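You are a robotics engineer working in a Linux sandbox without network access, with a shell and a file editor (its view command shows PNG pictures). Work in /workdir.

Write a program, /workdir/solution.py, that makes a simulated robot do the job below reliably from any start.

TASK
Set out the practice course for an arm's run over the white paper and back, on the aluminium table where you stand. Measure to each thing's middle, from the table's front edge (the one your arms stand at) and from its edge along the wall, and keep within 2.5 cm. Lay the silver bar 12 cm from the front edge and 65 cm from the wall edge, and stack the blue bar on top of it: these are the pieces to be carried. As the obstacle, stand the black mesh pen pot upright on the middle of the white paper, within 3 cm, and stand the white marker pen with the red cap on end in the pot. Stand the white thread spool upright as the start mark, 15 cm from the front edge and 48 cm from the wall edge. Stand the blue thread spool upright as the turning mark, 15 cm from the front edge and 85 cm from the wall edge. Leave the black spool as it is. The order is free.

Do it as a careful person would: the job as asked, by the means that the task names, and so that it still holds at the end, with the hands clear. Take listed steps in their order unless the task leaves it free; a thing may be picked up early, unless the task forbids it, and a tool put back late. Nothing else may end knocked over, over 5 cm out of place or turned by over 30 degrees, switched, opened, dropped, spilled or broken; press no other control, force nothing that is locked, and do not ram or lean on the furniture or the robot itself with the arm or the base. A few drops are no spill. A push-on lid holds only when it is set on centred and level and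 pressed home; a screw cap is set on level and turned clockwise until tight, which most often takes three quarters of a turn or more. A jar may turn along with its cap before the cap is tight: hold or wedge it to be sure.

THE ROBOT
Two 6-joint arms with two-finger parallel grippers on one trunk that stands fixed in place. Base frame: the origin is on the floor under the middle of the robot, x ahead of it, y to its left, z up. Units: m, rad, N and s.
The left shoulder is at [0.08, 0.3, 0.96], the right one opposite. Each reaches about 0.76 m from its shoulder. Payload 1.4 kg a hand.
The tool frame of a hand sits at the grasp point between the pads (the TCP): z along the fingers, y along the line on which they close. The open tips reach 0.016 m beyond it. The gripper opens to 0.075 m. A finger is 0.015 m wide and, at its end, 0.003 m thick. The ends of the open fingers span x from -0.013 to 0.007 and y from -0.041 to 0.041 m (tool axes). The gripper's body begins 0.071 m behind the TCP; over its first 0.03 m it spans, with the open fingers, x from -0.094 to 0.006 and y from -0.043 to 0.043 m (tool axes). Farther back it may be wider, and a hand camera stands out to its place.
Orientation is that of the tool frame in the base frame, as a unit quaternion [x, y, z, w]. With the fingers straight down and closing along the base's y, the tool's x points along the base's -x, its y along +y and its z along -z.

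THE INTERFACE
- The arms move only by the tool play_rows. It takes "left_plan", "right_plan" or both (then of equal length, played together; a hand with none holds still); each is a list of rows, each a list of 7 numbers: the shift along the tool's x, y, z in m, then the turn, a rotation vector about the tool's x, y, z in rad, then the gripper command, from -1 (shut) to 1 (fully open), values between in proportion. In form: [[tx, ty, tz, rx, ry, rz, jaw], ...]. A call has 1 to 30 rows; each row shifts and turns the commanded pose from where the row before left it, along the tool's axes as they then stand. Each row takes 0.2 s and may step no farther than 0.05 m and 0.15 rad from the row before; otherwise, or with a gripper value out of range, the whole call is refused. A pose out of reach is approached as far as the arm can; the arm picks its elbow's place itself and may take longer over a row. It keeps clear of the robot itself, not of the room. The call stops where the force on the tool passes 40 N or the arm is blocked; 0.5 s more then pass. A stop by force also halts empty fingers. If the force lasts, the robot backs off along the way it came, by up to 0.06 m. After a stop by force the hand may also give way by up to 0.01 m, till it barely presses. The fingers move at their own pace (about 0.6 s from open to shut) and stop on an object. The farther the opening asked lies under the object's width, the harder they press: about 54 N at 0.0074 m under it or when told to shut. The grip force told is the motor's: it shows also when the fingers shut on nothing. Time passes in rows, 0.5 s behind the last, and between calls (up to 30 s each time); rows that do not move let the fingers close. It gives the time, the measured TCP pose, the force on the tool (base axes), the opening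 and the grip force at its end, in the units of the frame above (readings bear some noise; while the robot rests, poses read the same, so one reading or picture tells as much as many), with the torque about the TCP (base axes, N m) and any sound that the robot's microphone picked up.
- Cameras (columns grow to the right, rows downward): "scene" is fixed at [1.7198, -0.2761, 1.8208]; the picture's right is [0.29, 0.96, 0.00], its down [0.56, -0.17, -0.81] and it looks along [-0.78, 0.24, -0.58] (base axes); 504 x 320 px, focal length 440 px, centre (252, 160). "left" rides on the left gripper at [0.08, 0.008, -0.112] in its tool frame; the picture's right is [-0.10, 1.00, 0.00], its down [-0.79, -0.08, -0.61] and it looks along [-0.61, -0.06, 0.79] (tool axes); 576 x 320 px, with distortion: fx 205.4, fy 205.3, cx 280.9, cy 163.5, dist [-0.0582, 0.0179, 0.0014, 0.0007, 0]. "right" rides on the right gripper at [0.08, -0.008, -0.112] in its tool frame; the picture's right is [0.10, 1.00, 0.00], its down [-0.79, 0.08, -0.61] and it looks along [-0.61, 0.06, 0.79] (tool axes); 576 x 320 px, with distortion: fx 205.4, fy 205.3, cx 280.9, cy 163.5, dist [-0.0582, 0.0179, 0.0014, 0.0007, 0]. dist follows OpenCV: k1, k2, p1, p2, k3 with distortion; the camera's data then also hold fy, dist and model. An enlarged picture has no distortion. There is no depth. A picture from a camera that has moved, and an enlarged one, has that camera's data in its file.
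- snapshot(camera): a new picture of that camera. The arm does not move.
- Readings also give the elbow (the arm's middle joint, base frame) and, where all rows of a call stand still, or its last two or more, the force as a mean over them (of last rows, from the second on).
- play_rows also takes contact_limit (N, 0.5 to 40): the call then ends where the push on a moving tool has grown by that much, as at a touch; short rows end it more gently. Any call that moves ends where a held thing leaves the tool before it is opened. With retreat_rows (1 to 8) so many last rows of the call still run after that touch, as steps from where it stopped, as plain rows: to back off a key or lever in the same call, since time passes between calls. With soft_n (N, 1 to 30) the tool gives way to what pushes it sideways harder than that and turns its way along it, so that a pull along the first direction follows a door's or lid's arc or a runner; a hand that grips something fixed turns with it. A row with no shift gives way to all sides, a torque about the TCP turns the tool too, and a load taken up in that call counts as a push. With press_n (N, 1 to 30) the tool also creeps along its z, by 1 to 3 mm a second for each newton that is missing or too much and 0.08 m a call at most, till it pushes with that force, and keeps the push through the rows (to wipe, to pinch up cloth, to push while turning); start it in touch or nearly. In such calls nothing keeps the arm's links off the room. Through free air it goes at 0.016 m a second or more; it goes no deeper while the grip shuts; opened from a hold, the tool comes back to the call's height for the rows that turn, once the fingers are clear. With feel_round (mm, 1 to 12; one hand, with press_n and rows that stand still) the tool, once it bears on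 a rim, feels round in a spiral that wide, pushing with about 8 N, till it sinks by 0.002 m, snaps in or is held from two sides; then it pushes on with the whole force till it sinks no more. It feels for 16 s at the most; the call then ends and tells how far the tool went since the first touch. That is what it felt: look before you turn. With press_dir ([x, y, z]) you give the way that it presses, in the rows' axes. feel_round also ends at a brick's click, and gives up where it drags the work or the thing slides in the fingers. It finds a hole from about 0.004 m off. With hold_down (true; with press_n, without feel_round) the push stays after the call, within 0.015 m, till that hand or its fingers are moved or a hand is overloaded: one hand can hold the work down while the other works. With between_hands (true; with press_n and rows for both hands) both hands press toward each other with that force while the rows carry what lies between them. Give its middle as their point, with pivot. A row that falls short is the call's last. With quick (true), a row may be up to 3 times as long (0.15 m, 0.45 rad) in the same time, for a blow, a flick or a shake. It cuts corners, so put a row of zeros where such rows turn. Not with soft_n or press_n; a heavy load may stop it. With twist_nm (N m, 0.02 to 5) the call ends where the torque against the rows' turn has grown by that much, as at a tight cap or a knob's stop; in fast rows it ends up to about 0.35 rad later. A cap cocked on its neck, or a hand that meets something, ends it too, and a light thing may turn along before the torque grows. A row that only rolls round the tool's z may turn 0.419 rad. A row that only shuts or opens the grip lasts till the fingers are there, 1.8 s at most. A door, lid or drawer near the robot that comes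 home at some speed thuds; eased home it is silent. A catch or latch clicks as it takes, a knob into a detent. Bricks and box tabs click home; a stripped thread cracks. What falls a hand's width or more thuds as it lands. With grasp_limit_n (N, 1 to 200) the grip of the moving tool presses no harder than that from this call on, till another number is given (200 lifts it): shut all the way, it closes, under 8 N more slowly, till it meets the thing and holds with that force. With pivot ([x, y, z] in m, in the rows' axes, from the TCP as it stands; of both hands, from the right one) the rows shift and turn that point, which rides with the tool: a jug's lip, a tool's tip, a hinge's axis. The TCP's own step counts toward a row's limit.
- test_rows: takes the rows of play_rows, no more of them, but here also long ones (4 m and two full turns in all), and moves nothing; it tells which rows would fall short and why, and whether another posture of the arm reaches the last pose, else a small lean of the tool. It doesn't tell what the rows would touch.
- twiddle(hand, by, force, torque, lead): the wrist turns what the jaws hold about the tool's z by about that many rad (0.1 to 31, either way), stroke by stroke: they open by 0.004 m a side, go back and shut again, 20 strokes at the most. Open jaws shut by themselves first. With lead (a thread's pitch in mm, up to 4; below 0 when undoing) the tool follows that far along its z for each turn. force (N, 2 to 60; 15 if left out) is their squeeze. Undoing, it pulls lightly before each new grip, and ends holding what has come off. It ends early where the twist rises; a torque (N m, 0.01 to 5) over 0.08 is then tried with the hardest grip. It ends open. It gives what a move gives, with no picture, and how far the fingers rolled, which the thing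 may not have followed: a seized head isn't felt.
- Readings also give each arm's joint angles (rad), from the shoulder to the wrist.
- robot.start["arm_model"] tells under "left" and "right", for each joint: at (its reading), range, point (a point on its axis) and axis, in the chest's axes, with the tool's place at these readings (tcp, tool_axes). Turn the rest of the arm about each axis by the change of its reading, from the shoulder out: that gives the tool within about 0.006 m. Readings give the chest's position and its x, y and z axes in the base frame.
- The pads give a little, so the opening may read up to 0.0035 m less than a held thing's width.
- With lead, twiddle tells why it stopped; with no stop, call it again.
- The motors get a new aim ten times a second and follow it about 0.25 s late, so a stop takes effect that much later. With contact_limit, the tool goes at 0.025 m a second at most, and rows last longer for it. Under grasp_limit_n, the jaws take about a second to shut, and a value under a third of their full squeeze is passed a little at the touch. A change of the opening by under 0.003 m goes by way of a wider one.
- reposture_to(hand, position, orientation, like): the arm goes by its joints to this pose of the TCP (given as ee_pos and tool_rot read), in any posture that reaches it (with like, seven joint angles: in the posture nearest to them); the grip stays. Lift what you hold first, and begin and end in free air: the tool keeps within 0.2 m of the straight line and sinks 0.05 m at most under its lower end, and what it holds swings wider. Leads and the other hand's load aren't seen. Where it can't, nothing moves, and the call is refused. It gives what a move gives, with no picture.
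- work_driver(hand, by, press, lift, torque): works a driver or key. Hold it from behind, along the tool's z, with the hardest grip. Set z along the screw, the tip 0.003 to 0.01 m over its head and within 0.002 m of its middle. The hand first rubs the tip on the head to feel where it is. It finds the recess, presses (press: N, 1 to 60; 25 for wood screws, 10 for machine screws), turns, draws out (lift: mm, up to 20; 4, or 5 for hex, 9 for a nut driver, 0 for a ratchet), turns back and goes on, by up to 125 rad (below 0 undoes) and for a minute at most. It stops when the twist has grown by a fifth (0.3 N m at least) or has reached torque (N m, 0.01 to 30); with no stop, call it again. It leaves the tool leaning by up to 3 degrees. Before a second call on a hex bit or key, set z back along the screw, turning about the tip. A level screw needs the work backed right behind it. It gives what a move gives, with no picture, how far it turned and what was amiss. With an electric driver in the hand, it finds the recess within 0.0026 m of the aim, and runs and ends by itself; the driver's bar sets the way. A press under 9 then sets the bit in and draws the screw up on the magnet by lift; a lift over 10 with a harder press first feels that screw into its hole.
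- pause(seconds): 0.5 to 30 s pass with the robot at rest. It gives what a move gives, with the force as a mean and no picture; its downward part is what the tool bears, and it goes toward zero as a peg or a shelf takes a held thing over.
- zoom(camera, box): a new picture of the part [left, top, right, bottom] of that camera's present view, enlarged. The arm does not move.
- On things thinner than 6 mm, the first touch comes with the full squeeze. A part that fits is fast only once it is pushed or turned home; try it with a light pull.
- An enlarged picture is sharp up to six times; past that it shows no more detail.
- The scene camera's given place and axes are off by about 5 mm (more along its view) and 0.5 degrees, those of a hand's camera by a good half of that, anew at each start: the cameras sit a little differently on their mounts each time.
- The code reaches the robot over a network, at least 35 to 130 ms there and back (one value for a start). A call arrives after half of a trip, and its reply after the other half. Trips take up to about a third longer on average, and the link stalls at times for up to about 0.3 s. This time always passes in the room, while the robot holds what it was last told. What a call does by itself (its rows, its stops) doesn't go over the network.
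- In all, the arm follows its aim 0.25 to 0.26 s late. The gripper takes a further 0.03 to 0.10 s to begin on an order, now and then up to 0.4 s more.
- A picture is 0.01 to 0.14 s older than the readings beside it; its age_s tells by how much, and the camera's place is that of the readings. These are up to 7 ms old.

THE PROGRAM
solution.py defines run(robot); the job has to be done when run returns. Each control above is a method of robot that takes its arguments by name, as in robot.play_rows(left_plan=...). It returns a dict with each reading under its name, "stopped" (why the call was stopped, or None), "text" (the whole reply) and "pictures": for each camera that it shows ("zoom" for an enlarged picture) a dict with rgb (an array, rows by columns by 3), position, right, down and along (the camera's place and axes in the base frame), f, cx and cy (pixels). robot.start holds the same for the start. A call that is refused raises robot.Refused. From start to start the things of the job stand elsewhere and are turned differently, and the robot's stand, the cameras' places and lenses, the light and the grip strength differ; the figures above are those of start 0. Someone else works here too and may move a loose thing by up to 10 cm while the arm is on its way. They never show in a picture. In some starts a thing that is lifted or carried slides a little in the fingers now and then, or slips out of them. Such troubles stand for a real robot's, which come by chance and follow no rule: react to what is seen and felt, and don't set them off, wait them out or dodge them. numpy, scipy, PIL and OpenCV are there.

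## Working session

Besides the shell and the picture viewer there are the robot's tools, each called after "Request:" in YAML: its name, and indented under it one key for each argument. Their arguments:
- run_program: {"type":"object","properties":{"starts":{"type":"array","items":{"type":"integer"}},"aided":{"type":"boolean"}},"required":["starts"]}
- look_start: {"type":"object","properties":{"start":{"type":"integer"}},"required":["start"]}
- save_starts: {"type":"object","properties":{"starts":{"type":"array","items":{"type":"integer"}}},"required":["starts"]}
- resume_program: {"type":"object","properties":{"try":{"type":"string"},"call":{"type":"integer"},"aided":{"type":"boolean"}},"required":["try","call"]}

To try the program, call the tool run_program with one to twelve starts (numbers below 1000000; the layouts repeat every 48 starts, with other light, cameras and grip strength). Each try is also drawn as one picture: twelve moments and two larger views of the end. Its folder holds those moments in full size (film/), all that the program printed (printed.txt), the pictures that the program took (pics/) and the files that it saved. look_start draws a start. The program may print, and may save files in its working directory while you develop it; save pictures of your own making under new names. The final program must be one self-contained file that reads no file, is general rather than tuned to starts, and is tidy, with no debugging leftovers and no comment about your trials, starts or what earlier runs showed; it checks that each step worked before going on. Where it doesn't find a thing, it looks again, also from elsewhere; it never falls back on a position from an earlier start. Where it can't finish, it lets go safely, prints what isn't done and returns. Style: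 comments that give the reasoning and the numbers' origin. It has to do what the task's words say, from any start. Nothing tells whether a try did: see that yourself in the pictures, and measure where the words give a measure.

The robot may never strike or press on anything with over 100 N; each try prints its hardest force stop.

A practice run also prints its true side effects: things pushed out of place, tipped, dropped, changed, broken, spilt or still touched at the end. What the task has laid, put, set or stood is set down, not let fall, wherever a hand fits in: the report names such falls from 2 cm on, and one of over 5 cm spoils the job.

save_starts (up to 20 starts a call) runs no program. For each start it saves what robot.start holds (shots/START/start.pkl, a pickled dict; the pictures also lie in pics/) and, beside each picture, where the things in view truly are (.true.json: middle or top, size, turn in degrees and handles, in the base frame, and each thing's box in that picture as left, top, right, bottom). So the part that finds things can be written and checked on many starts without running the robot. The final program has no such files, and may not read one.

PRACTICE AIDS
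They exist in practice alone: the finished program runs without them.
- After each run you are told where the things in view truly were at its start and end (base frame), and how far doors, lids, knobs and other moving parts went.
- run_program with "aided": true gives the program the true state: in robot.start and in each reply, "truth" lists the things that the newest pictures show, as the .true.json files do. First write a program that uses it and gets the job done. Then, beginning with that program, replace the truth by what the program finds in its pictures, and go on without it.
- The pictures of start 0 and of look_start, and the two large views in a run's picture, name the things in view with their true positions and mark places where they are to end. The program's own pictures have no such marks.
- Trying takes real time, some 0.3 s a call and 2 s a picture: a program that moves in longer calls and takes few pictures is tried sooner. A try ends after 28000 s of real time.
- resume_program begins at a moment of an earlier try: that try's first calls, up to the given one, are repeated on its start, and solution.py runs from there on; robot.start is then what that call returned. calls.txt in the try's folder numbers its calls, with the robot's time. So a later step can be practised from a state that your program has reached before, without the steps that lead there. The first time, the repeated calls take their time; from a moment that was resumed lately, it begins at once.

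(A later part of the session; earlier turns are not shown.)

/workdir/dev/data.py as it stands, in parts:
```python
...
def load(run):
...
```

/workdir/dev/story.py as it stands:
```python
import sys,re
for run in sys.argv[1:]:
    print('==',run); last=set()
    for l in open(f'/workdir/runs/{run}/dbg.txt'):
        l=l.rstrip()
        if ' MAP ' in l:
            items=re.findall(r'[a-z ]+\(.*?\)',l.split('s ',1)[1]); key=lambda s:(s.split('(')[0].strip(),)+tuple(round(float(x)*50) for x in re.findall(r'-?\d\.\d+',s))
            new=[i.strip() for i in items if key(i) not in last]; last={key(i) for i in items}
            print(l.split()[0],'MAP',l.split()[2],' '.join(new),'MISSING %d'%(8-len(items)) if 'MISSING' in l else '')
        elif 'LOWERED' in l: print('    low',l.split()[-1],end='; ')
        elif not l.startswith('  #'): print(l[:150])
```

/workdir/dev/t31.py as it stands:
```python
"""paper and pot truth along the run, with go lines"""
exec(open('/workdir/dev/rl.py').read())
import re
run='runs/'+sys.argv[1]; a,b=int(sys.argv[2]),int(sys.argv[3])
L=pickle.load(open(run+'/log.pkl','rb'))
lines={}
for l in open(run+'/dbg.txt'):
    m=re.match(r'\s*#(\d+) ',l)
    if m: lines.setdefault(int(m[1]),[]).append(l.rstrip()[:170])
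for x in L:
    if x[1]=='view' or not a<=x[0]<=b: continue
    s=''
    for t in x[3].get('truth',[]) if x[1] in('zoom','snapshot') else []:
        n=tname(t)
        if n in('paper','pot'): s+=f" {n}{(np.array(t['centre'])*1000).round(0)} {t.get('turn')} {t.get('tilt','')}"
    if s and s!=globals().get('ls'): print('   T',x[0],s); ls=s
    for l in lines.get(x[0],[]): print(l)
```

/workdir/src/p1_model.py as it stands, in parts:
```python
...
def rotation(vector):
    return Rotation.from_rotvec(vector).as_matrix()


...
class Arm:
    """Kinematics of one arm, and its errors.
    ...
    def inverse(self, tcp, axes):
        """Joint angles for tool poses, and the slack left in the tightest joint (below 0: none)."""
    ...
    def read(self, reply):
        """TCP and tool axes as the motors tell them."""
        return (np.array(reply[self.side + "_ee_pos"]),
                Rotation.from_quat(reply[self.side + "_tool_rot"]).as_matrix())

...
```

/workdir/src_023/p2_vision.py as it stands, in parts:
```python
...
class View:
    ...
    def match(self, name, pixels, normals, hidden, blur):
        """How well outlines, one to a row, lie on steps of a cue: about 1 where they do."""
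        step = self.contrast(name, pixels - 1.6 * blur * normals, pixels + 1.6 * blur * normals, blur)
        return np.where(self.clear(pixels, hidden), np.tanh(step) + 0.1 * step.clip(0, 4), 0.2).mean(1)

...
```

```bash
cd /workdir && python3 dev/t32.py 025 && python3 dev/story.py 025_start202 && cat /tmp/mc_a.txt | grep -c ok; grep FAIL /tmp/mc_a.txt
```

```text
025_start192 TOTAL [-5. -1.] pot r68/80 lift(0,0) low-0.4 t13 press(-1,0) rel(-3,-1) pot(2,3) off(-2,1)
025_start193 TOTAL [-7.  1.] pot r55/59 lift(0,0) low1.4 t4 press(-2,0) rel(-2,1) pot(1,3) off(4,3)
025_start195 TOTAL [3. 1.] pot l65/69 lift(0,0) low-3.2 t7 press(0,0) rel(1,1) pot(5,0) off(2,3)
025_start197 TOTAL [-7. -3.] pot r50/54 lift(0,0) low2.8 t6 press(0,0) rel(-7,-1) pot(-11,-4) off(-2,3)
025_start198 TOTAL [ 1. -5.] pot r68/72 lift(0,0) low0.6 t5 press(0,-1) rel(0,-4) pot(2,-2) off(3,6)
025_start201 TOTAL [-2. -2.] pot r65/69 lift(0,0) low7.8 t8 press(0,-4) rel(2,2) pot(10,13) off(8,24) | pot l50/54 lift(-1,-1) low-2.2 t5 press(0,0) rel(-5,1) pot(-3,0) off(-4,-1)
025_start202 TOTAL [  17. -140.] sil l45/45 lift(-5,3) | pot r68/72 lift(15,-138) low19.3 t4 press(0,0) rel(1,1) pot(-1,2) off(22,-66) | pot r60/64 lift(5,-1) low0.0 t6 press(-1,-3) rel(0,-1) pot(2,-1) off(0,8)
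025_start203 TOTAL [3. 4.] pot l68/72 lift(0,0) low-2.0 t4 press(2,0) rel(-1,3) pot(0,2) off(-2,1)
025_start210 TOTAL [ 13. -14.] pot l55/59 lift(-2,-2) low-1.6 t5 press(1,0) rel(-2,-1) pot(0,-2) off(3,1)
025_start214 TOTAL [ 0. -1.] pot r65/69 lift(0,0) low7.1 t5 press(-1,-1) rel(-1,1) pot(5,4) off(12,4)
025_start217 TOTAL [1. 0.] pot r50/54 lift(0,0) low2.2 t5 press(1,1) rel(-3,0) pot(-1,1) off(2,0)
025_start221 TOTAL [-11.  -2.] pot r60/64 lift(0,0) low-0.3 t5 press(1,0) rel(-6,0) pot(74,-4) off(80,-3) | pot l70/74 lift(-3,-3) low-1.5 t11 press(0,1) rel(-4,0) pot(1,-4) off(8,-5)
== 025_start202
#32 MAP 18s paper(0.360,0.640) black s(0.290,0.247) blue sp(0.141,0.986) blue ba(0.345,0.429,25) marker(0.137,0.436,16) white s(0.085,0.827) pot(0.390,0.845) silver (0.368,0.633,-178) 
#32 MOVE 1s left marker(0.137,0.436,16) -> marker(0.150,0.360,0) tilt 25/25 way 1 h3
    low -3.6; #80 MAP 0s marker(0.152,0.357,1) 
#80 MOVE 0s left silver (0.368,0.633,-178) -> silver (0.120,0.650,0) tilt 45/45 way 1 h3
    low -3.1; #132 MAP 0s silver (0.123,0.652,-180) 
#132 MOVE 0s left blue ba(0.345,0.429,25) -> blue ba(0.123,0.652,-180,top) tilt 50/50 way 3 h7
    low 0.7; #184 MAP 0s blue ba(0.124,0.654,1,top) 
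#184 MOVE 1s left white s(0.085,0.827) -> white s(0.150,0.480) tilt 20/20 way 3 h5
    low -7.8; #234 MAP 0s white s(0.153,0.479) 
#234 MOVE 1s right pot(0.390,0.845) -> pot(0.355,0.637) tilt 68/72 way 1 h3
    low 19.3; Looking again: no longer where it was: white spool
#307 MAP 19s paper(0.370,0.775) 
#307 MOVE 1s right pot(0.393,0.842) -> pot(0.370,0.775) tilt 60/64 way 1 h3
    low 0.0; #357 MAP 0s paper(0.376,0.782) pot(0.375,0.772) 
#357 MOVE 0s right blue sp(0.141,0.986) -> blue sp(0.150,0.850) tilt 20/20 way 1 h3
    low 0.7; #404 MAP 0s blue sp(0.149,0.849) 
#404 MOVE 0s left marker(0.152,0.357,1) -> marker(0.375,0.772,lean0) tilt 10/90 way 3 h25
    low 1.9; #478 MAP 0s marker(0.395,0.783,-30,lean17) 
The course is set out.
60
```

View /workdir/runs/025_start202/film.png

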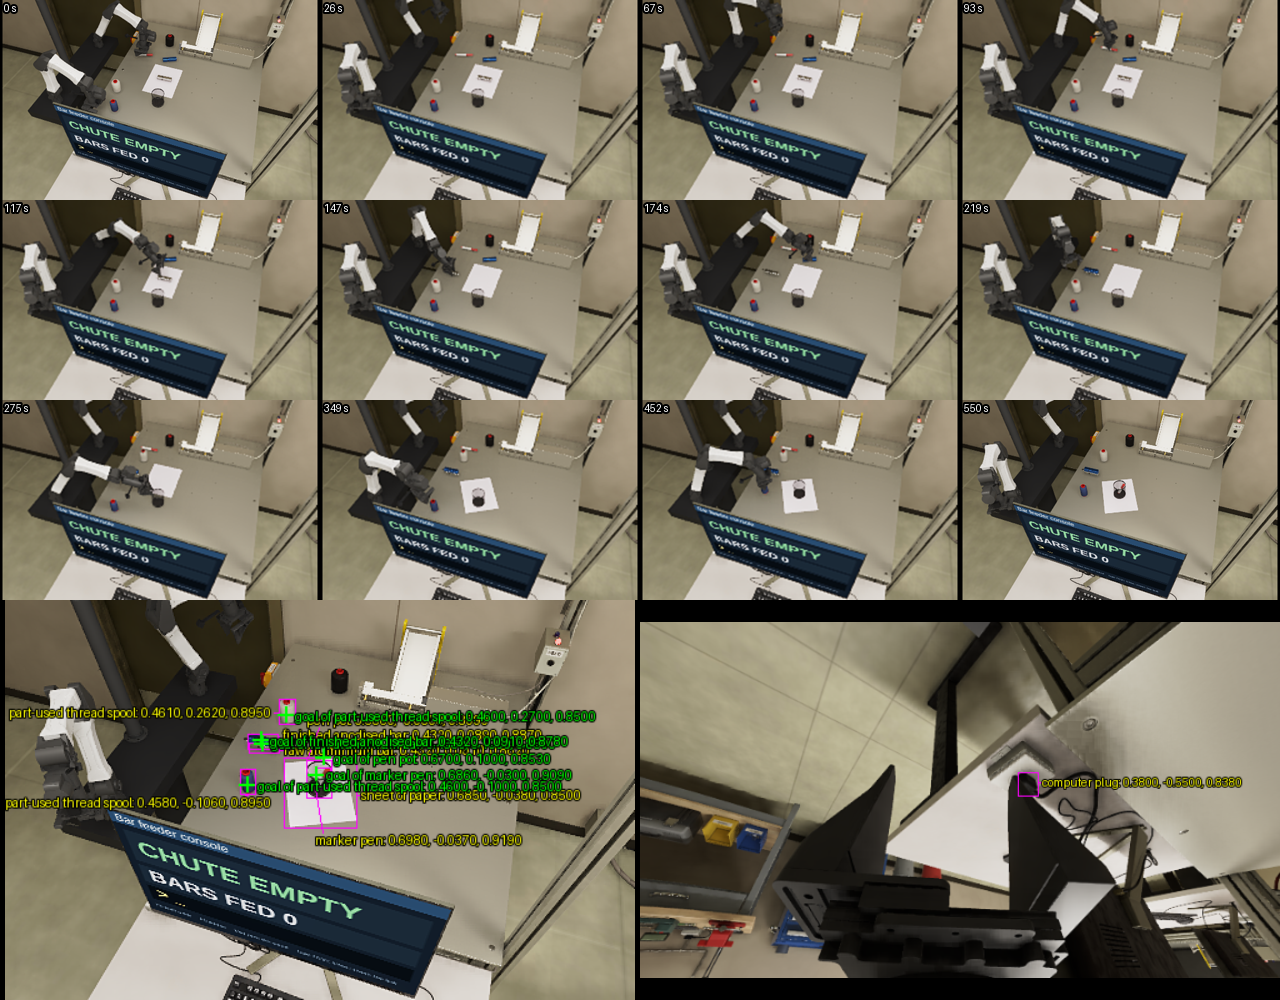

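```bash
cd /workdir && awk '/#234 MOVE/,/#307 MAP/' runs/025_start202/dbg.txt | cut -c1-190 | head -60; python3 dev/t31.py 025_start202 234 300
```

```text
#234 MOVE 1s right pot(0.390,0.845) -> pot(0.355,0.637) tilt 68/72 way 1 h3
  #235 r go [ 0.639 -0.162  1.037] y16 t48 err(ahead,side,up)[-2.2 -2.7  3.9] [-0.7  0.1] F[ 0.  -0.3  1.2] w33.7 g0  
  #236 r go [ 0.671 -0.151  1.012] y17 t68 err(ahead,side,up)[ 3.3  2.1 -8.9] [ 0.2 -0.9] F[10.6  1.5  1.3] w33.7 g0  
  #237 r go [ 0.671 -0.151  1.012] y17 t68 err(ahead,side,up)[ 1.7  2.  -3.9] [ 0.4 -0.2] F[12.3  2.3  1.4] w33.7 g0  
  #244 aim corr [-0.1  0.2  0. ] 0.0
  #245 r go [ 0.695 -0.143  0.975] y17 t68 err(ahead,side,up)[-5.7 -0.   8.1] [0.4 0.3] F[-6.5 -2.1 -0.8] w33.7 g0  
  #246 r go [ 0.695 -0.143  0.975] y17 t68 err(ahead,side,up)[ 2.1 -0.3  0.9] [0.1 0.3] F[-7.  -2.   0.1] w33.7 g0  
  #247 r go [ 0.711 -0.138  0.95 ] y17 t68 err(ahead,side,up)[ 0.3 -0.9  3.3] [-0.2  0.2] F[ 0.4 -0.9  1. ] w33.7 g0  
  #248 r go [ 0.711 -0.138  0.95 ] y17 t68 err(ahead,side,up)[ 1.4 -0.2  3.7] [-0.1  0.6] F[-8.6 -2.2 -0.5] w33.7 g0  
  #249 r go [ 0.711 -0.138  0.95 ] y17 t68 err(ahead,side,up)[ 1.   0.3 -0.1] [-0.1  0.1] F[-2.5 -1.4  0.2] w33.7 g0  
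  #250 r fingers 0.000 -> w5.3 grip 58.3 z0.9501 F[-2.2 -0.2  1. ]
  #251 PEEK gripped off(ahead,side,up) [ 0.4 -1.7  0.9] {'yaw': 85.0, 'tilt': 1, 'foot_top_z': [0.85, 0.95]}
  #252 r go [ 0.711 -0.138  0.978] y17 t70 err(ahead,side,up)[ -0.3   0.2 -26.3] [-0.2 -2.7] F[ 8.9  2.  -1.7] w5.3 g58  
  #253 r go [ 0.711 -0.138  0.978] y17 t70 err(ahead,side,up)[-3.3  0.1 -7.1] [ 0.2 -1.5] F[-2.9  0.4 -3.4] w5.4 g58  
  #254 r go [ 0.711 -0.138  0.978] y17 t70 err(ahead,side,up)[-1.8  0.2 -3.4] [ 0.2 -0.7] F[ 1.7  0.  -2.8] w5.4 g58  
  #255 r go [0.671 0.067 0.981] y19 t74 err(ahead,side,up)[ 1.7 -4.  22.9] [-0.1  2.2] F[ 4.5  2.2 -0.3] w5.4 g58  
  #256 r go [0.671 0.067 0.981] y19 t74 err(ahead,side,up)[0.6 1.9 2.3] [-0.1  0.4] F[-8.1 -6.9 -1.6] w5.4 g58  
  #257 r go [0.671 0.067 0.981] y19 t74 err(ahead,side,up)[0.3 1.3 0.5] [-0.1  0. ] F[-5.8 -3.9 -1.2] w5.4 g58  
  #264 r go [0.671 0.067 0.981] y19 t74 err(ahead,side,up)[0.4 0.5 0.8] [-0.1  0. ] F[-0.3 -0.3 -0.8] w5.3 g59  
  #265 r go [ 0.711 -0.138  0.978] y17 t70 err(ahead,side,up)[  0.9   2.8 -22.9] [ 0.1 -1.5] F[ 5.9  2.5 -1.1] w5.3 g58  
  #266 r go [ 0.711 -0.138  0.978] y17 t70 err(ahead,side,up)[-1.9 -0.9 -3.8] [-0.  -0.5] F[-3.  -0.4 -4.3] w5.3 g58  
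  #267 PEEK above off(ahead,side,up) [ 1.   1.7 -0.2] {'yaw': 84.0, 'tilt': 3, 'foot_top_z': [0.871, 0.975]}
  #268 r go [ 0.709 -0.14   0.964] y17 t69 err(ahead,side,up)[ 0.9  0.3 10. ] [0.2 0.7] F[ 4.9  0.6 -0.4] w5.3 g58  
  #269 r go [ 0.71  -0.139  0.964] y17 t70 err(ahead,side,up)[ 0.  -0.2  6.6] [-0.1  0.4] F[-2.2 -0.9 -0.7] w5.3 g58  
  #270 r go [ 0.709 -0.14   0.961] y17 t69 err(ahead,side,up)[ 1.  -0.1  8.5] [0.1 1.3] F[-0.5 -0.8  0.1] w5.3 g58  
  #271 r go [ 0.71  -0.139  0.979] y17 t71 err(ahead,side,up)[ -0.8   0.8 -10.9] [ 0.1 -0.8] F[-4.9 -1.7 -2.6] w5.3 g58  
  #271 LOWERED 19.3
  #272 PEEK lowered off(ahead,side,up) [2.4 0.4 0.4] {'yaw': 84.0, 'tilt': 4, 'foot_top_z': [0.865, 0.97]}
  #273 r fingers 0.019 -> w19.2 grip 0.0 z0.9662 F[1.6 1.4 0.4]
  #274 r fingers 0.034 -> w34.5 grip 0.0 z0.9662 F[-0.6  0.5  0.1]
  #275 r go [ 0.707 -0.139  0.994] y17 t72 err(ahead,side,up)[ 3.6 -0.3 -1. ] [0.  0.8] F[11.2  1.9  0.2] w34.5 g0  
  #276 r go [ 0.668 -0.152  1.028] y17 t69 err(ahead,side,up)[ 3.6  1.  10.7] [-0.2  1.6] F[ 3.3  1.9 -0.5] w34.5 g0  
  #277 r go [ 0.668 -0.152  1.028] y17 t69 err(ahead,side,up)[-2.3  0.7  1.1] [-0.2  0. ] F[ 2.8  1.4 -0.1] w34.5 g0  
Looking again: no longer where it was: white spool
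  #278 r go [ 0.168 -0.468  1.03 ] y-57 t15 err(ahead,side,up)[ 5.  -2.5  1.2] [0.3 0.1] F[-1.   4.3 -4.7] w34.5 g0  
  #279 r fingers 0.075 -> w74.3 grip 0.1 z1.0311 F[ 0.2  0.6 -0.5]
  #280 l go [0.37 0.26 1.03] y-12 t15 err(ahead,side,up)[-3.  -0.2 -1. ] [ 0.4 -0.1] F[-3.1 -0.4 -2.2] w74.9 g0  
  #282 l go [0.43 0.31 1.03] y-58 t25 err(ahead,side,up)[ 2.2  0.  -0.2] [-0.   0.1] F[-7.2 -2.1 -5.3] w74.9 g0  
  #284 l go [0.52 0.17 1.03] y-18 t40 err(ahead,side,up)[-3.1  0.1  1. ] [-0.6 -0.5] F[-6.7  2.9 -3.6] w74.9 g0  
  #286 l go [0.39 0.12 1.03] y28 t25 err(ahead,side,up)[ 2.8 -1.7 -0.6] [0.2 0.2] F[-0.9  1.5 -1. ] w74.9 g0  
  #288 l go [0.39 0.06 1.03] y-33 t24 err(ahead,side,up)[-1.9 -0.3 -0. ] [ 0.4 -0.3] F[-2.4  2.1 -2.4] w74.9 g0  
  #290 l go [0.168 0.468 1.03 ] y57 t15 err(ahead,side,up)[-1.3 -5.6 -3. ] [-0.6 -0.7] F[-0.2 -2.4 -2.7] w74.9 g0  
  #291 r go [ 0.37 -0.26  1.03] y12 t15 err(ahead,side,up)[-2.7 -1.5  3.5] [-0.8  0.1] F[-4.  -0.9 -1.5] w74.3 g0  
  #293 r go [ 0.43 -0.31  1.03] y58 t25 err(ahead,side,up)[ 3.7 -0.   0.8] [0.7 0.2] F[-3.5  1.5 -2.5] w74.3 g0  
  #295 r go [ 0.52 -0.17  1.03] y18 t40 err(ahead,side,up)[-1.6 -1.8  0. ] [ 0.5 -0.3] F[ 3.  -0.3  0.8] w74.3 g0  
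  #297 r go [ 0.39 -0.12  1.03] y-28 t25 err(ahead,side,up)[-0.1  3.4 -3.4] [-0.3 -0.2] F[-0.3 -2.1 -1.6] w74.3 g0  
  #299 r go [ 0.39 -0.06  1.03] y33 t24 err(ahead,side,up)[-1.5 -2.7  2.8] [-0.5 -0. ] F[-4.  -4.4 -4.1] w74.3 g0  
  #301 r go [ 0.168 -0.468  1.03 ] y-57 t15 err(ahead,side,up)[-3.1  3.8 -3.5] [ 0.6 -0.8] F[-0.5  2.6 -1.5] w74.3 g0  
#307 MAP 19s paper(0.370,0.775) black s(0.290,0.247) blue sp(0.141,0.986) blue ba(0.124,0.653,1,top) silver (0.123,0.652,-180) marker(0.152,0.357,-0) white s(0.153,0.479) pot(0.393,0.842) 
   T 234  pot[ 698. -101.  899.] None 0 paper[663. 105. 850.] None 
#234 MAP 0s paper(0.355,0.637) black s(0.290,0.246) blue sp(0.141,0.986) blue ba(0.124,0.654,1,top) silver (0.123,0.652,-180) marker(0.152,0.357,1) white s(0.153,0.479) p
#234 MOVE 1s right pot(0.390,0.845) -> pot(0.355,0.637) tilt 68/72 way 1 h3
  #235 r go [ 0.639 -0.162  1.037] y16 t48 err(ahead,side,up)[-2.2 -2.7  3.9] [-0.7  0.1] F[ 0.  -0.3  1.2] w33.7 g0
  #236 r go [ 0.671 -0.151  1.012] y17 t68 err(ahead,side,up)[ 3.3  2.1 -8.9] [ 0.2 -0.9] F[10.6  1.5  1.3] w33.7 g0
  #237 r go [ 0.671 -0.151  1.012] y17 t68 err(ahead,side,up)[ 1.7  2.  -3.9] [ 0.4 -0.2] F[12.3  2.3  1.4] w33.7 g0
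  #244 aim corr [-0.1  0.2  0. ] 0.0
  #245 r go [ 0.695 -0.143  0.975] y17 t68 err(ahead,side,up)[-5.7 -0.   8.1] [0.4 0.3] F[-6.5 -2.1 -0.8] w33.7 g0
  #246 r go [ 0.695 -0.143  0.975] y17 t68 err(ahead,side,up)[ 2.1 -0.3  0.9] [0.1 0.3] F[-7.  -2.   0.1] w33.7 g0
  #247 r go [ 0.711 -0.138  0.95 ] y17 t68 err(ahead,side,up)[ 0.3 -0.9  3.3] [-0.2  0.2] F[ 0.4 -0.9  1. ] w33.7 g0
  #248 r go [ 0.711 -0.138  0.95 ] y17 t68 err(ahead,side,up)[ 1.4 -0.2  3.7] [-0.1  0.6] F[-8.6 -2.2 -0.5] w33.7 g0
  #249 r go [ 0.711 -0.138  0.95 ] y17 t68 err(ahead,side,up)[ 1.   0.3 -0.1] [-0.1  0.1] F[-2.5 -1.4  0.2] w33.7 g0
  #250 r fingers 0.000 -> w5.3 grip 58.3 z0.9501 F[-2.2 -0.2  1. ]
   T 251  pot[ 702. -102.  900.] None 1 paper[663. 105. 850.] None 
  #251 PEEK gripped off(ahead,side,up) [ 0.4 -1.7  0.9] {'yaw': 85.0, 'tilt': 1, 'foot_top_z': [0.85, 0.95]}
  #252 r go [ 0.711 -0.138  0.978] y17 t70 err(ahead,side,up)[ -0.3   0.2 -26.3] [-0.2 -2.7] F[ 8.9  2.  -1.7] w5.3 g58
  #253 r go [ 0.711 -0.138  0.978] y17 t70 err(ahead,side,up)[-3.3  0.1 -7.1] [ 0.2 -1.5] F[-2.9  0.4 -3.4] w5.4 g58
  #254 r go [ 0.711 -0.138  0.978] y17 t70 err(ahead,side,up)[-1.8  0.2 -3.4] [ 0.2 -0.7] F[ 1.7  0.  -2.8] w5.4 g58
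  #255 r go [0.671 0.067 0.981] y19 t74 err(ahead,side,up)[ 1.7 -4.  22.9] [-0.1  2.2] F[ 4.5  2.2 -0.3] w5.4 g58
  #256 r go [0.671 0.067 0.981] y19 t74 err(ahead,side,up)[0.6 1.9 2.3] [-0.1  0.4] F[-8.1 -6.9 -1.6] w5.4 g58
  #257 r go [0.671 0.067 0.981] y19 t74 err(ahead,side,up)[0.3 1.3 0.5] [-0.1  0. ] F[-5.8 -3.9 -1.2] w5.4 g58
   T 258  pot[665. 106. 929.] None 7 paper[663. 105. 850.] None 
  #264 r go [0.671 0.067 0.981] y19 t74 err(ahead,side,up)[0.4 0.5 0.8] [-0.1  0. ] F[-0.3 -0.3 -0.8] w5.3 g59
  #265 r go [ 0.711 -0.138  0.978] y17 t70 err(ahead,side,up)[  0.9   2.8 -22.9] [ 0.1 -1.5] F[ 5.9  2.5 -1.1] w5.3 g58
  #266 r go [ 0.711 -0.138  0.978] y17 t70 err(ahead,side,up)[-1.9 -0.9 -3.8] [-0.  -0.5] F[-3.  -0.4 -4.3] w5.3 g58
   T 267  pot[ 700. -100.  923.] None 3 paper[678. -33. 850.] None 
  #267 PEEK above off(ahead,side,up) [ 1.   1.7 -0.2] {'yaw': 84.0, 'tilt': 3, 'foot_top_z': [0.871, 0.975]}
  #268 r go [ 0.709 -0.14   0.964] y17 t69 err(ahead,side,up)[ 0.9  0.3 10. ] [0.2 0.7] F[ 4.9  0.6 -0.4] w5.3 g58
  #269 r go [ 0.71  -0.139  0.964] y17 t70 err(ahead,side,up)[ 0.  -0.2  6.6] [-0.1  0.4] F[-2.2 -0.9 -0.7] w5.3 g58
  #270 r go [ 0.709 -0.14   0.961] y17 t69 err(ahead,side,up)[ 1.  -0.1  8.5] [0.1 1.3] F[-0.5 -0.8  0.1] w5.3 g58
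  #271 r go [ 0.71  -0.139  0.979] y17 t71 err(ahead,side,up)[ -0.8   0.8 -10.9] [ 0.1 -0.8] F[-4.9 -1.7 -2.6] w5.3 g58
  #271 LOWERED 19.3
   T 272  pot[ 702. -100.  918.] None 4 paper[678. -33. 850.] None 
  #272 PEEK lowered off(ahead,side,up) [2.4 0.4 0.4] {'yaw': 84.0, 'tilt': 4, 'foot_top_z': [0.865, 0.97]}
  #273 r fingers 0.019 -> w19.2 grip 0.0 z0.9662 F[1.6 1.4 0.4]
  #274 r fingers 0.034 -> w34.5 grip 0.0 z0.9662 F[-0.6  0.5  0.1]
  #275 r go [ 0.707 -0.139  0.994] y17 t72 err(ahead,side,up)[ 3.6 -0.3 -1. ] [0.  0.8] F[11.2  1.9  0.2] w34.5 g0
  #276 r go [ 0.668 -0.152  1.028] y17 t69 err(ahead,side,up)[ 3.6  1.  10.7] [-0.2  1.6] F[ 3.3  1.9 -0.5] w34.5 g0
  #277 r go [ 0.668 -0.152  1.028] y17 t69 err(ahead,side,up)[-2.3  0.7  1.1] [-0.2  0. ] F[ 2.8  1.4 -0.1] w34.5 g0
  #278 r go [ 0.168 -0.468  1.03 ] y-57 t15 err(ahead,side,up)[ 5.  -2.5  1.2] [0.3 0.1] F[-1.   4.3 -4.7] w34.5 g0
  #279 r fingers 0.075 -> w74.3 grip 0.1 z1.0311 F[ 0.2  0.6 -0.5]
  #280 l go [0.37 0.26 1.03] y-12 t15 err(ahead,side,up)[-3.  -0.2 -1. ] [ 0.4 -0.1] F[-3.1 -0.4 -2.2] w74.9 g0
   T 281  pot[701. -98. 899.] None 0 paper[679. -32. 850.] None 
  #282 l go [0.43 0.31 1.03] y-58 t25 err(ahead,side,up)[ 2.2  0.  -0.2] [-0.   0.1] F[-7.2 -2.1 -5.3] w74.9 g0
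  #284 l go [0.52 0.17 1.03] y-18 t40 err(ahead,side,up)[-3.1  0.1  1. ] [-0.6 -0.5] F[-6.7  2.9 -3.6] w74.9 g0
  #286 l go [0.39 0.12 1.03] y28 t25 err(ahead,side,up)[ 2.8 -1.7 -0.6] [0.2 0.2] F[-0.9  1.5 -1. ] w74.9 g0
  #288 l go [0.39 0.06 1.03] y-33 t24 err(ahead,side,up)[-1.9 -0.3 -0. ] [ 0.4 -0.3] F[-2.4  2.1 -2.4] w74.9 g0
  #290 l go [0.168 0.468 1.03 ] y57 t15 err(ahead,side,up)[-1.3 -5.6 -3. ] [-0.6 -0.7] F[-0.2 -2.4 -2.7] w74.9 g0
  #291 r go [ 0.37 -0.26  1.03] y12 t15 err(ahead,side,up)[-2.7 -1.5  3.5] [-0.8  0.1] F[-4.  -0.9 -1.5] w74.3 g0
  #293 r go [ 0.43 -0.31  1.03] y58 t25 err(ahead,side,up)[ 3.7 -0.   0.8] [0.7 0.2] F[-3.5  1.5 -2.5] w74.3 g0
  #295 r go [ 0.52 -0.17  1.03] y18 t40 err(ahead,side,up)[-1.6 -1.8  0. ] [ 0.5 -0.3] F[ 3.  -0.3  0.8] w74.3 g0
  #297 r go [ 0.39 -0.12  1.03] y-28 t25 err(ahead,side,up)[-0.1  3.4 -3.4] [-0.3 -0.2] F[-0.3 -2.1 -1.6] w74.3 g0
  #299 r go [ 0.39 -0.06  1.03] y33 t24 err(ahead,side,up)[-1.5 -2.7  2.8] [-0.5 -0. ] F[-4.  -4.4 -4.1] w74.3 g0
```

```bash
cd /workdir && cat > dev/t36.py <<'EOF'
"""reconstruct commanded joint angles; lag by direction"""
exec(open('/workdir/dev/rl.py').read())
MODEL=pickle.load(open('/workdir/shots/0/start.pkl','rb'))['arm_model']
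def track(run):
    L=[x for x in pickle.load(open(run+'/log.pkl','rb')) if x[1]=='play_rows']
    out={}
    for side in('left','right'):
        arm=Arm(side,MODEL[side]); cmd=None; rows=[]; prev=None
        for x in L:
            rd=arm.read(x[3]); plan=x[2].get(side+'_plan')
            if cmd is None: cmd=rd; prev=arm.inverse(*rd)[0]; pc=prev; continue   # unknown constant offset
            if not plan: continue
            p,A=cmd
            for r in plan:
                p=p+A@np.array(r[:3]); A=A@rotation(np.array(r[3:6]))
            cmd=(p,A)
            q=arm.inverse(*rd)[0]; qc=arm.inverse(*cmd)[0]
            if x[3]['stopped']: cmd=rd; qc=q
            rows.append(np.r_[x[0],q,qc-q,q-prev,qc-pc,bool(x[3]['stopped']),x[3][side+'_grasp_force'],len(plan),(cmd[0]-rd[0])]); prev=q; pc=qc
        out[side]=np.array(rows)
    return out
if __name__=='__main__':
  for run in sorted(sum([glob.glob('runs/%s_*'%a) for a in sys.argv[1:]],[])):
    o=track(run)
    for side,a in o.items():
        s=run[5:]+' '+side[0]
        for j in range(6):
            lag=np.degrees(a[:,7+j]); d=np.degrees(a[:,13+j]); ok=(a[:,26]<5)&(a[:,25]==0)
            up=lag[ok&(d>.5)]; dn=lag[ok&(d<-.5)]
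            s+=f" |{j} {(np.median(up)-np.median(dn))/2:.2f} m{(np.median(up)+np.median(dn))/2:.2f} sd{np.std(np.r_[up-np.median(up),dn-np.median(dn)]):.2f}"
        print(s)
EOF
python3 dev/t36.py 025
```

```text
025_start192 l |0 0.06 m0.26 sd0.31 |1 0.64 m0.64 sd0.30 |2 0.16 m0.32 sd0.63 |3 0.31 m0.07 sd0.43 |4 0.28 m0.00 sd0.59 |5 0.20 m0.22 sd0.34
025_start192 r |0 0.18 m0.03 sd0.14 |1 0.51 m0.43 sd0.54 |2 0.05 m0.98 sd0.85 |3 0.06 m-0.77 sd0.45 |4 0.11 m-0.05 sd0.37 |5 0.21 m-0.08 sd0.31
025_start193 l |0 -0.08 m0.30 sd0.39 |1 0.57 m0.80 sd0.34 |2 0.37 m0.06 sd0.43 |3 0.22 m-0.19 sd0.35 |4 0.04 m-0.07 sd0.73 |5 0.16 m0.31 sd0.36
025_start193 r |0 0.16 m0.11 sd0.13 |1 0.44 m0.30 sd0.47 |2 0.11 m0.78 sd0.49 |3 0.18 m-0.61 sd0.28 |4 0.15 m-0.07 sd0.37 |5 0.31 m0.20 sd0.31
025_start195 l |0 -0.10 m0.15 sd0.38 |1 0.57 m0.91 sd0.35 |2 0.34 m-0.25 sd0.49 |3 0.22 m0.05 sd0.38 |4 0.13 m0.02 sd0.60 |5 0.21 m0.12 sd0.37
025_start195 r |0 -0.16 m0.30 sd0.33 |1 0.43 m0.80 sd0.37 |2 0.06 m0.10 sd0.34 |3 0.10 m-0.49 sd0.25 |4 0.14 m-0.20 sd0.48 |5 0.21 m0.18 sd0.34
025_start197 l |0 0.15 m-0.29 sd0.49 |1 0.54 m0.80 sd0.49 |2 0.13 m0.06 sd0.63 |3 0.31 m-0.06 sd0.46 |4 0.12 m-0.32 sd0.74 |5 0.23 m-0.01 sd0.40
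025_start197 r |0 -0.05 m0.22 sd0.29 |1 0.56 m0.67 sd0.33 |2 0.27 m0.14 sd0.52 |3 0.11 m-0.25 sd0.42 |4 -0.34 m0.23 sd0.56 |5 0.07 m0.08 sd0.30
025_start198 l |0 0.12 m-0.00 sd0.26 |1 0.61 m0.50 sd0.51 |2 0.48 m0.31 sd0.73 |3 0.31 m0.07 sd0.44 |4 0.31 m-0.10 sd0.62 |5 0.26 m-0.03 sd0.33
025_start198 r |0 -0.03 m0.09 sd0.18 |1 0.57 m0.64 sd0.39 |2 0.23 m-0.03 sd0.44 |3 0.33 m-0.05 sd0.32 |4 0.23 m-0.09 sd0.32 |5 0.26 m0.19 sd0.29
025_start201 l |0 -0.06 m0.14 sd0.40 |1 0.58 m0.96 sd0.38 |2 0.29 m-0.23 sd0.77 |3 0.30 m0.14 sd0.48 |4 0.14 m0.08 sd0.70 |5 0.32 m0.24 sd0.47
025_start201 r |0 0.18 m0.02 sd0.11 |1 0.49 m-0.02 sd0.50 |2 -0.02 m1.51 sd0.79 |3 0.12 m-1.07 sd0.47 |4 0.06 m-0.07 sd0.40 |5 0.33 m0.12 sd0.28
025_start202 l |0 -0.02 m-0.12 sd0.44 |1 0.56 m1.12 sd0.77 |2 -0.09 m-0.04 sd1.44 |3 -0.10 m-1.87 sd0.84 |4 0.23 m-0.16 sd0.28 |5 -0.01 m-0.27 sd0.64
025_start202 r |0 -0.12 m0.49 sd0.40 |1 0.54 m0.89 sd0.47 |2 0.21 m-1.09 sd0.76 |3 0.30 m0.54 sd0.59 |4 0.29 m0.00 sd0.39 |5 0.24 m0.21 sd0.50
025_start203 l |0 0.06 m0.05 sd0.37 |1 0.63 m0.69 sd0.40 |2 0.36 m0.16 sd0.52 |3 0.34 m-0.03 sd0.37 |4 -0.00 m-0.28 sd0.61 |5 0.08 m0.12 sd0.41
025_start203 r |0 0.11 m-0.12 sd0.19 |1 0.33 m0.64 sd0.42 |2 0.19 m-0.22 sd0.47 |3 0.18 m0.08 sd0.32 |4 0.05 m-0.26 sd0.41 |5 0.36 m0.08 sd0.29
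025_start210 l |0 -0.06 m0.40 sd0.38 |1 0.55 m0.80 sd0.42 |2 0.28 m0.26 sd0.67 |3 0.23 m-0.24 sd0.42 |4 0.03 m-0.28 sd0.79 |5 0.10 m0.17 sd0.35
025_start210 r |0 0.05 m0.35 sd0.22 |1 0.50 m0.41 sd0.39 |2 0.12 m0.04 sd0.45 |3 0.29 m-0.29 sd0.42 |4 0.22 m-0.07 sd0.39 |5 0.03 m-0.01 sd0.32
025_start214 l |0 0.02 m0.14 sd0.41 |1 0.59 m0.80 sd0.39 |2 0.31 m0.15 sd0.62 |3 0.35 m-0.11 sd0.41 |4 -0.00 m0.02 sd0.60 |5 0.22 m0.23 sd0.35
025_start214 r |0 0.13 m0.18 sd0.14 |1 0.60 m0.13 sd0.50 |2 0.19 m0.41 sd0.61 |3 0.19 m-0.46 sd0.50 |4 0.16 m-0.20 sd0.36 |5 0.35 m0.21 sd0.38
025_start217 l |0 -0.14 m0.32 sd0.31 |1 0.58 m0.92 sd0.34 |2 0.17 m-0.57 sd0.41 |3 0.40 m0.48 sd0.41 |4 -0.09 m0.03 sd0.62 |5 0.25 m0.27 sd0.41
025_start217 r |0 0.04 m-0.02 sd0.23 |1 0.69 m0.26 sd0.54 |2 0.11 m0.74 sd0.60 |3 0.20 m-0.45 sd0.42 |4 -0.12 m-0.15 sd0.49 |5 0.18 m0.09 sd0.45
025_start221 l |0 0.07 m0.00 sd0.30 |1 0.50 m0.65 sd0.43 |2 0.34 m0.26 sd0.64 |3 0.37 m0.01 sd0.39 |4 0.05 m-0.22 sd0.54 |5 0.23 m-0.09 sd0.33
025_start221 r |0 0.19 m0.08 sd0.13 |1 0.46 m0.22 sd0.44 |2 0.18 m0.85 sd0.62 |3 0.38 m-0.35 sd0.31 |4 0.26 m-0.01 sd0.39 |5 0.43 m0.05 sd0.20
```

```bash
cd /workdir && cat > dev/t37.py <<'EOF'
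"""height errors of loaded legs"""
import glob,re,sys,numpy as np
R=re.compile(r'\s*#(\d+) (\w) go \[\s*(\S+)\s+(\S+)\s+(\S+?)\s*\] y(\S+) t(\S+) err\(ahead,side,up\)\[\s*(\S+)\s+(\S+)\s+(\S+?)\s*\].* w(\S+) g(\S+)')
E={}
for run in sorted(sum([glob.glob('runs/%s_*'%a) for a in sys.argv[1:]],[])):
    name=None; last=None; k=0; on=False
    for l in open(run+'/dbg.txt'):
        if ' MOVE ' in l: name=l.split(' ',4)[4].split('(')[0].strip(); on=False
        if 'fingers 0.000' in l: on=True; k=0; last=None; out=[]
        if on and ('PEEK above' in l or 'fingers 0.0' in l and 'fingers 0.000' not in l):
            on=False; E.setdefault(name,[]).append((run[5:],out))
        m=R.match(l)
        if m and on:
            g=np.array([float(m[i]) for i in(3,4,5)]); e=float(m[10]); foot=np.array([.06,.3*(1 if m[2]=='l' else -1)])
            if last is None or np.abs(g-last).max()>.0005: out.append([np.linalg.norm(g[:2]-foot),g[2],[e]])
            else: out[-1][2].append(e)
            last=g
for name,ms in E.items():
    print('==',name)
    for run,out in ms:
        z0=out[0][1]
        print(run,' | '.join(f"r{r:.2f} h{1000*(z-z0)+28:.0f} "+','.join('%d'%x for x in es) for r,z,es in out))
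EOF
python3 dev/t37.py 025
```

```text
== marker
025_start192 r0.40 h28 -6,0 | r0.42 h28 4 | r0.45 h28 0,0,0
025_start192 r0.44 h28 -15,0 | r0.50 h154 9,3 | r0.54 h179 -12,0 | r0.68 h247 9,1,2
025_start193 r0.34 h28 -7,-2 | r0.32 h28 2 | r0.35 h29 3 | r0.39 h28 1,1,0
025_start193 r0.38 h28 -10,2 | r0.55 h141 9,2 | r0.64 h246 -6,0
025_start195 r0.37 h28 -7,-2 | r0.41 h28 3,0
025_start195 r0.46 h28 -15,0 | r0.51 h113 3 | r0.64 h248 4,0
025_start197 r0.41 h28 -7,-2 | r0.41 h28 3,1
025_start197 r0.47 h28 -14,-1 | r0.42 h28 3 | r0.55 h148 2,0 | r0.67 h248 2,2,2
025_start198 r0.43 h28 -9,-4 | r0.41 h28 2,0
025_start198 r0.46 h28 -17,0 | r0.60 h142 15,6 | r0.64 h248 -4,-4,-7,-5,-3
025_start201 r0.44 h28 -16,1 | r0.39 h28 4,3,1
025_start201 r0.44 h28 -13,0 | r0.47 h38 10,1 | r0.58 h142 -16,0 | r0.63 h248 13,2,-2
025_start202 r0.39 h28 -5 | r0.41 h28 4,1
025_start202 r0.47 h28 -16,0 | r0.50 h28 11,3 | r0.62 h142 -7,-7,-3 | r0.70 h247 14,4,-3,-3,-2
025_start203 r0.41 h28 -10,0 | r0.38 h28 1 | r0.39 h28 5,5,0
025_start203 r0.44 h28 -10,-2 | r0.47 h38 10,2 | r0.58 h142 -15,0 | r0.63 h248 11,0,0
025_start210 r0.41 h28 -6,-3 | r0.38 h28 -1,-1
025_start210 r0.44 h28 -13,0 | r0.51 h113 3 | r0.59 h142 11,3 | r0.66 h248 -9,1,1
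025_start214 r0.33 h28 -7,0 | r0.37 h27 6 | r0.44 h28 0,0,1
025_start214 r0.43 h28 -13,0 | r0.46 h38 10,2 | r0.58 h142 -7,-2 | r0.65 h248 0,2
025_start217 r0.51 h28 -6 | r0.46 h28 -3,0
025_start217 r0.45 h28 -13,1 | r0.61 h142 12,2 | r0.68 h248 -7,0,0
025_start221 r0.40 h28 -12,0 | r0.38 h28 5,5,0
025_start221 r0.38 h28 -7,-2 | r0.39 h28 6,0
025_start221 r0.44 h28 -14,2 | r0.50 h112 0 | r0.65 h247 6,-1,2,3,1
== silver
025_start192 r0.67 h28 -25,-15,0 | r0.45 h28 -1,-1
025_start193 r0.66 h28 -24,-13,2 | r0.45 h28 -1,1
025_start195 r0.65 h28 -26,-9,2 | r0.43 h28 0,2
025_start197 r0.68 h28 -23,-7,3 | r0.46 h28 -8,-1,0
025_start198 r0.64 h28 -25,-7,0 | r0.43 h28 0,-2
025_start201 r0.64 h28 -27,-8,3 | r0.42 h28 -2,0
025_start202 r0.65 h28 -26,-1 | r0.43 h28 -1,0
025_start203 r0.64 h28 -26,-10,0 | r0.43 h28 0,0
025_start210 r0.64 h28 -25,-7,1 | r0.43 h28 -1,0
025_start214 r0.64 h28 -27,-5,0 | r0.43 h28 0,0
025_start217 r0.68 h28 -23,-3 | r0.47 h28 -8,-2,0
025_start221 r0.66 h28 -23,-13,0 | r0.45 h28 0,0
== blue ba
025_start192 r0.65 h28 -24,-14,2 | r0.42 h28 -3,0
025_start192 r0.40 h28 -15,0 | r0.45 h64 10,1 | r0.47 h53 -1,0
025_start193 r0.49 h28 -18,-2 | r0.45 h43 3 | r0.45 h74 6 | r0.45 h53 1,1
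025_start195 r0.51 h28 -21,-4 | r0.43 h43 0 | r0.43 h74 -5,1 | r0.43 h53 6,1
025_start197 r0.50 h28 -18,5
025_start197 r0.52 h28 -19,-4 | r0.50 h53 10,1 | r0.48 h53 -10,0,1
025_start198 r0.55 h28 -23,-3 | r0.45 h67 2 | r0.43 h53 0,0
025_start201 r0.47 h28 -18,-4 | r0.41 h43 2,0 | r0.42 h74 -4 | r0.42 h53 8,2,1,0
025_start202 r0.60 h28 -25,-7,0 | r0.48 h43 0 | r0.46 h73 -2 | r0.43 h53 2,0
025_start203 r0.53 h28 -25,1 | r0.44 h43 0 | r0.44 h74 -6,2 | r0.43 h53 12,0,-1
025_start210 r0.57 h28 -14,-6 | r0.47 h50 -9,0 | r0.44 h74 1 | r0.43 h53 2,2
025_start214 r0.50 h28 -10,-3 | r0.40 h28 -7,-4,0
025_start214 r0.41 h28 -14,0 | r0.41 h68 5 | r0.43 h53 0,0
025_start217 r0.59 h28 -24,-4 | r0.49 h43 2 | r0.48 h74 -5 | r0.47 h53 10,3,0
025_start221 r0.53 h28 -26,1 | r0.47 h43 1 | r0.46 h75 -3 | r0.45 h53 9,2,1
== white s
025_start192 r0.52 h28 -11,0 | r0.49 h78 2 | r0.44 h78 0 | r0.45 h28 9,-1,-2
025_start193 r0.54 h28 -26,1 | r0.56 h53 13,0 | r0.54 h28 -8,-7,0 | r0.41 h28 2,1
025_start195 r0.53 h28 -6 | r0.54 h53 9,3 | r0.53 h28 0 | r0.40 h28 -9,-1,0
025_start197 r0.57 h28 -26,-1 | r0.59 h53 16,0 | r0.56 h28 -3 | r0.42 h28 -4,-1
025_start198 r0.50 h28 -15,1 | r0.48 h28 0 | r0.42 h103 -4 | r0.40 h28 10,2,-1
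025_start201 r0.51 h28 -18,-3 | r0.53 h53 12,1 | r0.54 h28 1 | r0.40 h28 -7,-4,0
025_start202 r0.51 h28 -13,0 | r0.53 h53 8,0 | r0.54 h28 1 | r0.40 h28 -7,0,0
025_start203 r0.48 h28 -20,0 | r0.43 h78 1 | r0.39 h78 0 | r0.40 h28 8,-2,-1
025_start210 r0.58 h28 -25,-2 | r0.58 h53 9,7,-1 | r0.54 h28 -6,-4 | r0.40 h28 0,-1
025_start214 r0.55 h28 -25,3 | r0.55 h28 8,4 | r0.40 h28 -9,-2,0
025_start217 r0.40 h28 -13,-4 | r0.59 h28 16,4 | r0.61 h28 -3,-3,0
025_start221 r0.52 h28 -21,-2 | r0.48 h78 3 | r0.41 h78 0 | r0.41 h28 7,0,0
== pot
025_start192 r0.71 h28 -28,-8,3 | r0.74 h34 16,1,0
025_start193 r0.56 h28 -21,2 | r0.68 h31 15,3,-2
025_start195 r0.70 h28 -27,-4 | r0.63 h31 -1,-1
025_start197 r0.59 h28 -22,0 | r0.67 h31 17,1,-2
025_start198 r0.65 h28 -25,3
025_start198 r0.65 h28 -27,-6,-1 | r0.71 h31 23,2,0
025_start201 r0.66 h28 -24,-5 | r0.71 h31 18,0,-1
025_start201 r0.63 h28 -25,3 | r0.63 h31 -1,1
025_start202 r0.67 h28 -26,-7,-3 | r0.71 h31 22,2,0,0 | r0.67 h28 -22,-3
025_start202 r0.67 h28 -27,-7,2 | r0.67 h31 3,2
025_start203 r0.71 h28 -25,-13,1 | r0.63 h31 -3,0
025_start210 r0.64 h28 -23,-2 | r0.71 h31 20
025_start210 r0.67 h28 -24,4
025_start210 r0.67 h28 -26,-6,0 | r0.65 h31 3,2
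025_start214 r0.55 h28 -18,1 | r0.72 h31 14,-2,2
025_start217 r0.60 h28 -22,-4 | r0.66 h31 16,5,-4,0
025_start221 r0.57 h28 -20,-4
025_start221 r0.58 h28 -24,0 | r0.62 h28 15,3 | r0.66 h28 -1 | r0.69 h31 0,0
025_start221 r0.72 h28 -27,-3 | r0.63 h31 1,0
== blue sp
025_start192 r0.43 h28 -12,-1 | r0.49 h28 11,3,1
025_start193 r0.42 h28 -12,-2 | r0.43 h28 8,2,0
025_start195 r0.39 h28 -10,-2 | r0.44 h28 9,1,1
025_start197 r0.30 h28 -8,0 | r0.41 h28 7,1,0
025_start198 r0.41 h28 -12,-4 | r0.45 h28 7,2,0
025_start201 r0.43 h28 -6 | r0.45 h28 7,0,0
025_start202 r0.40 h28 -6 | r0.45 h28 7,0,0
025_start203 r0.38 h28 -9,-1 | r0.45 h28 8,0,0
025_start210 r0.40 h28 -11,1 | r0.45 h28 5,0,0
025_start214 r0.43 h28 -14,0 | r0.45 h28 6,0,0
025_start217 r0.43 h28 -6 | r0.41 h28 -1,0
025_start221 r0.43 h28 -12,-4 | r0.43 h28 4,1
```

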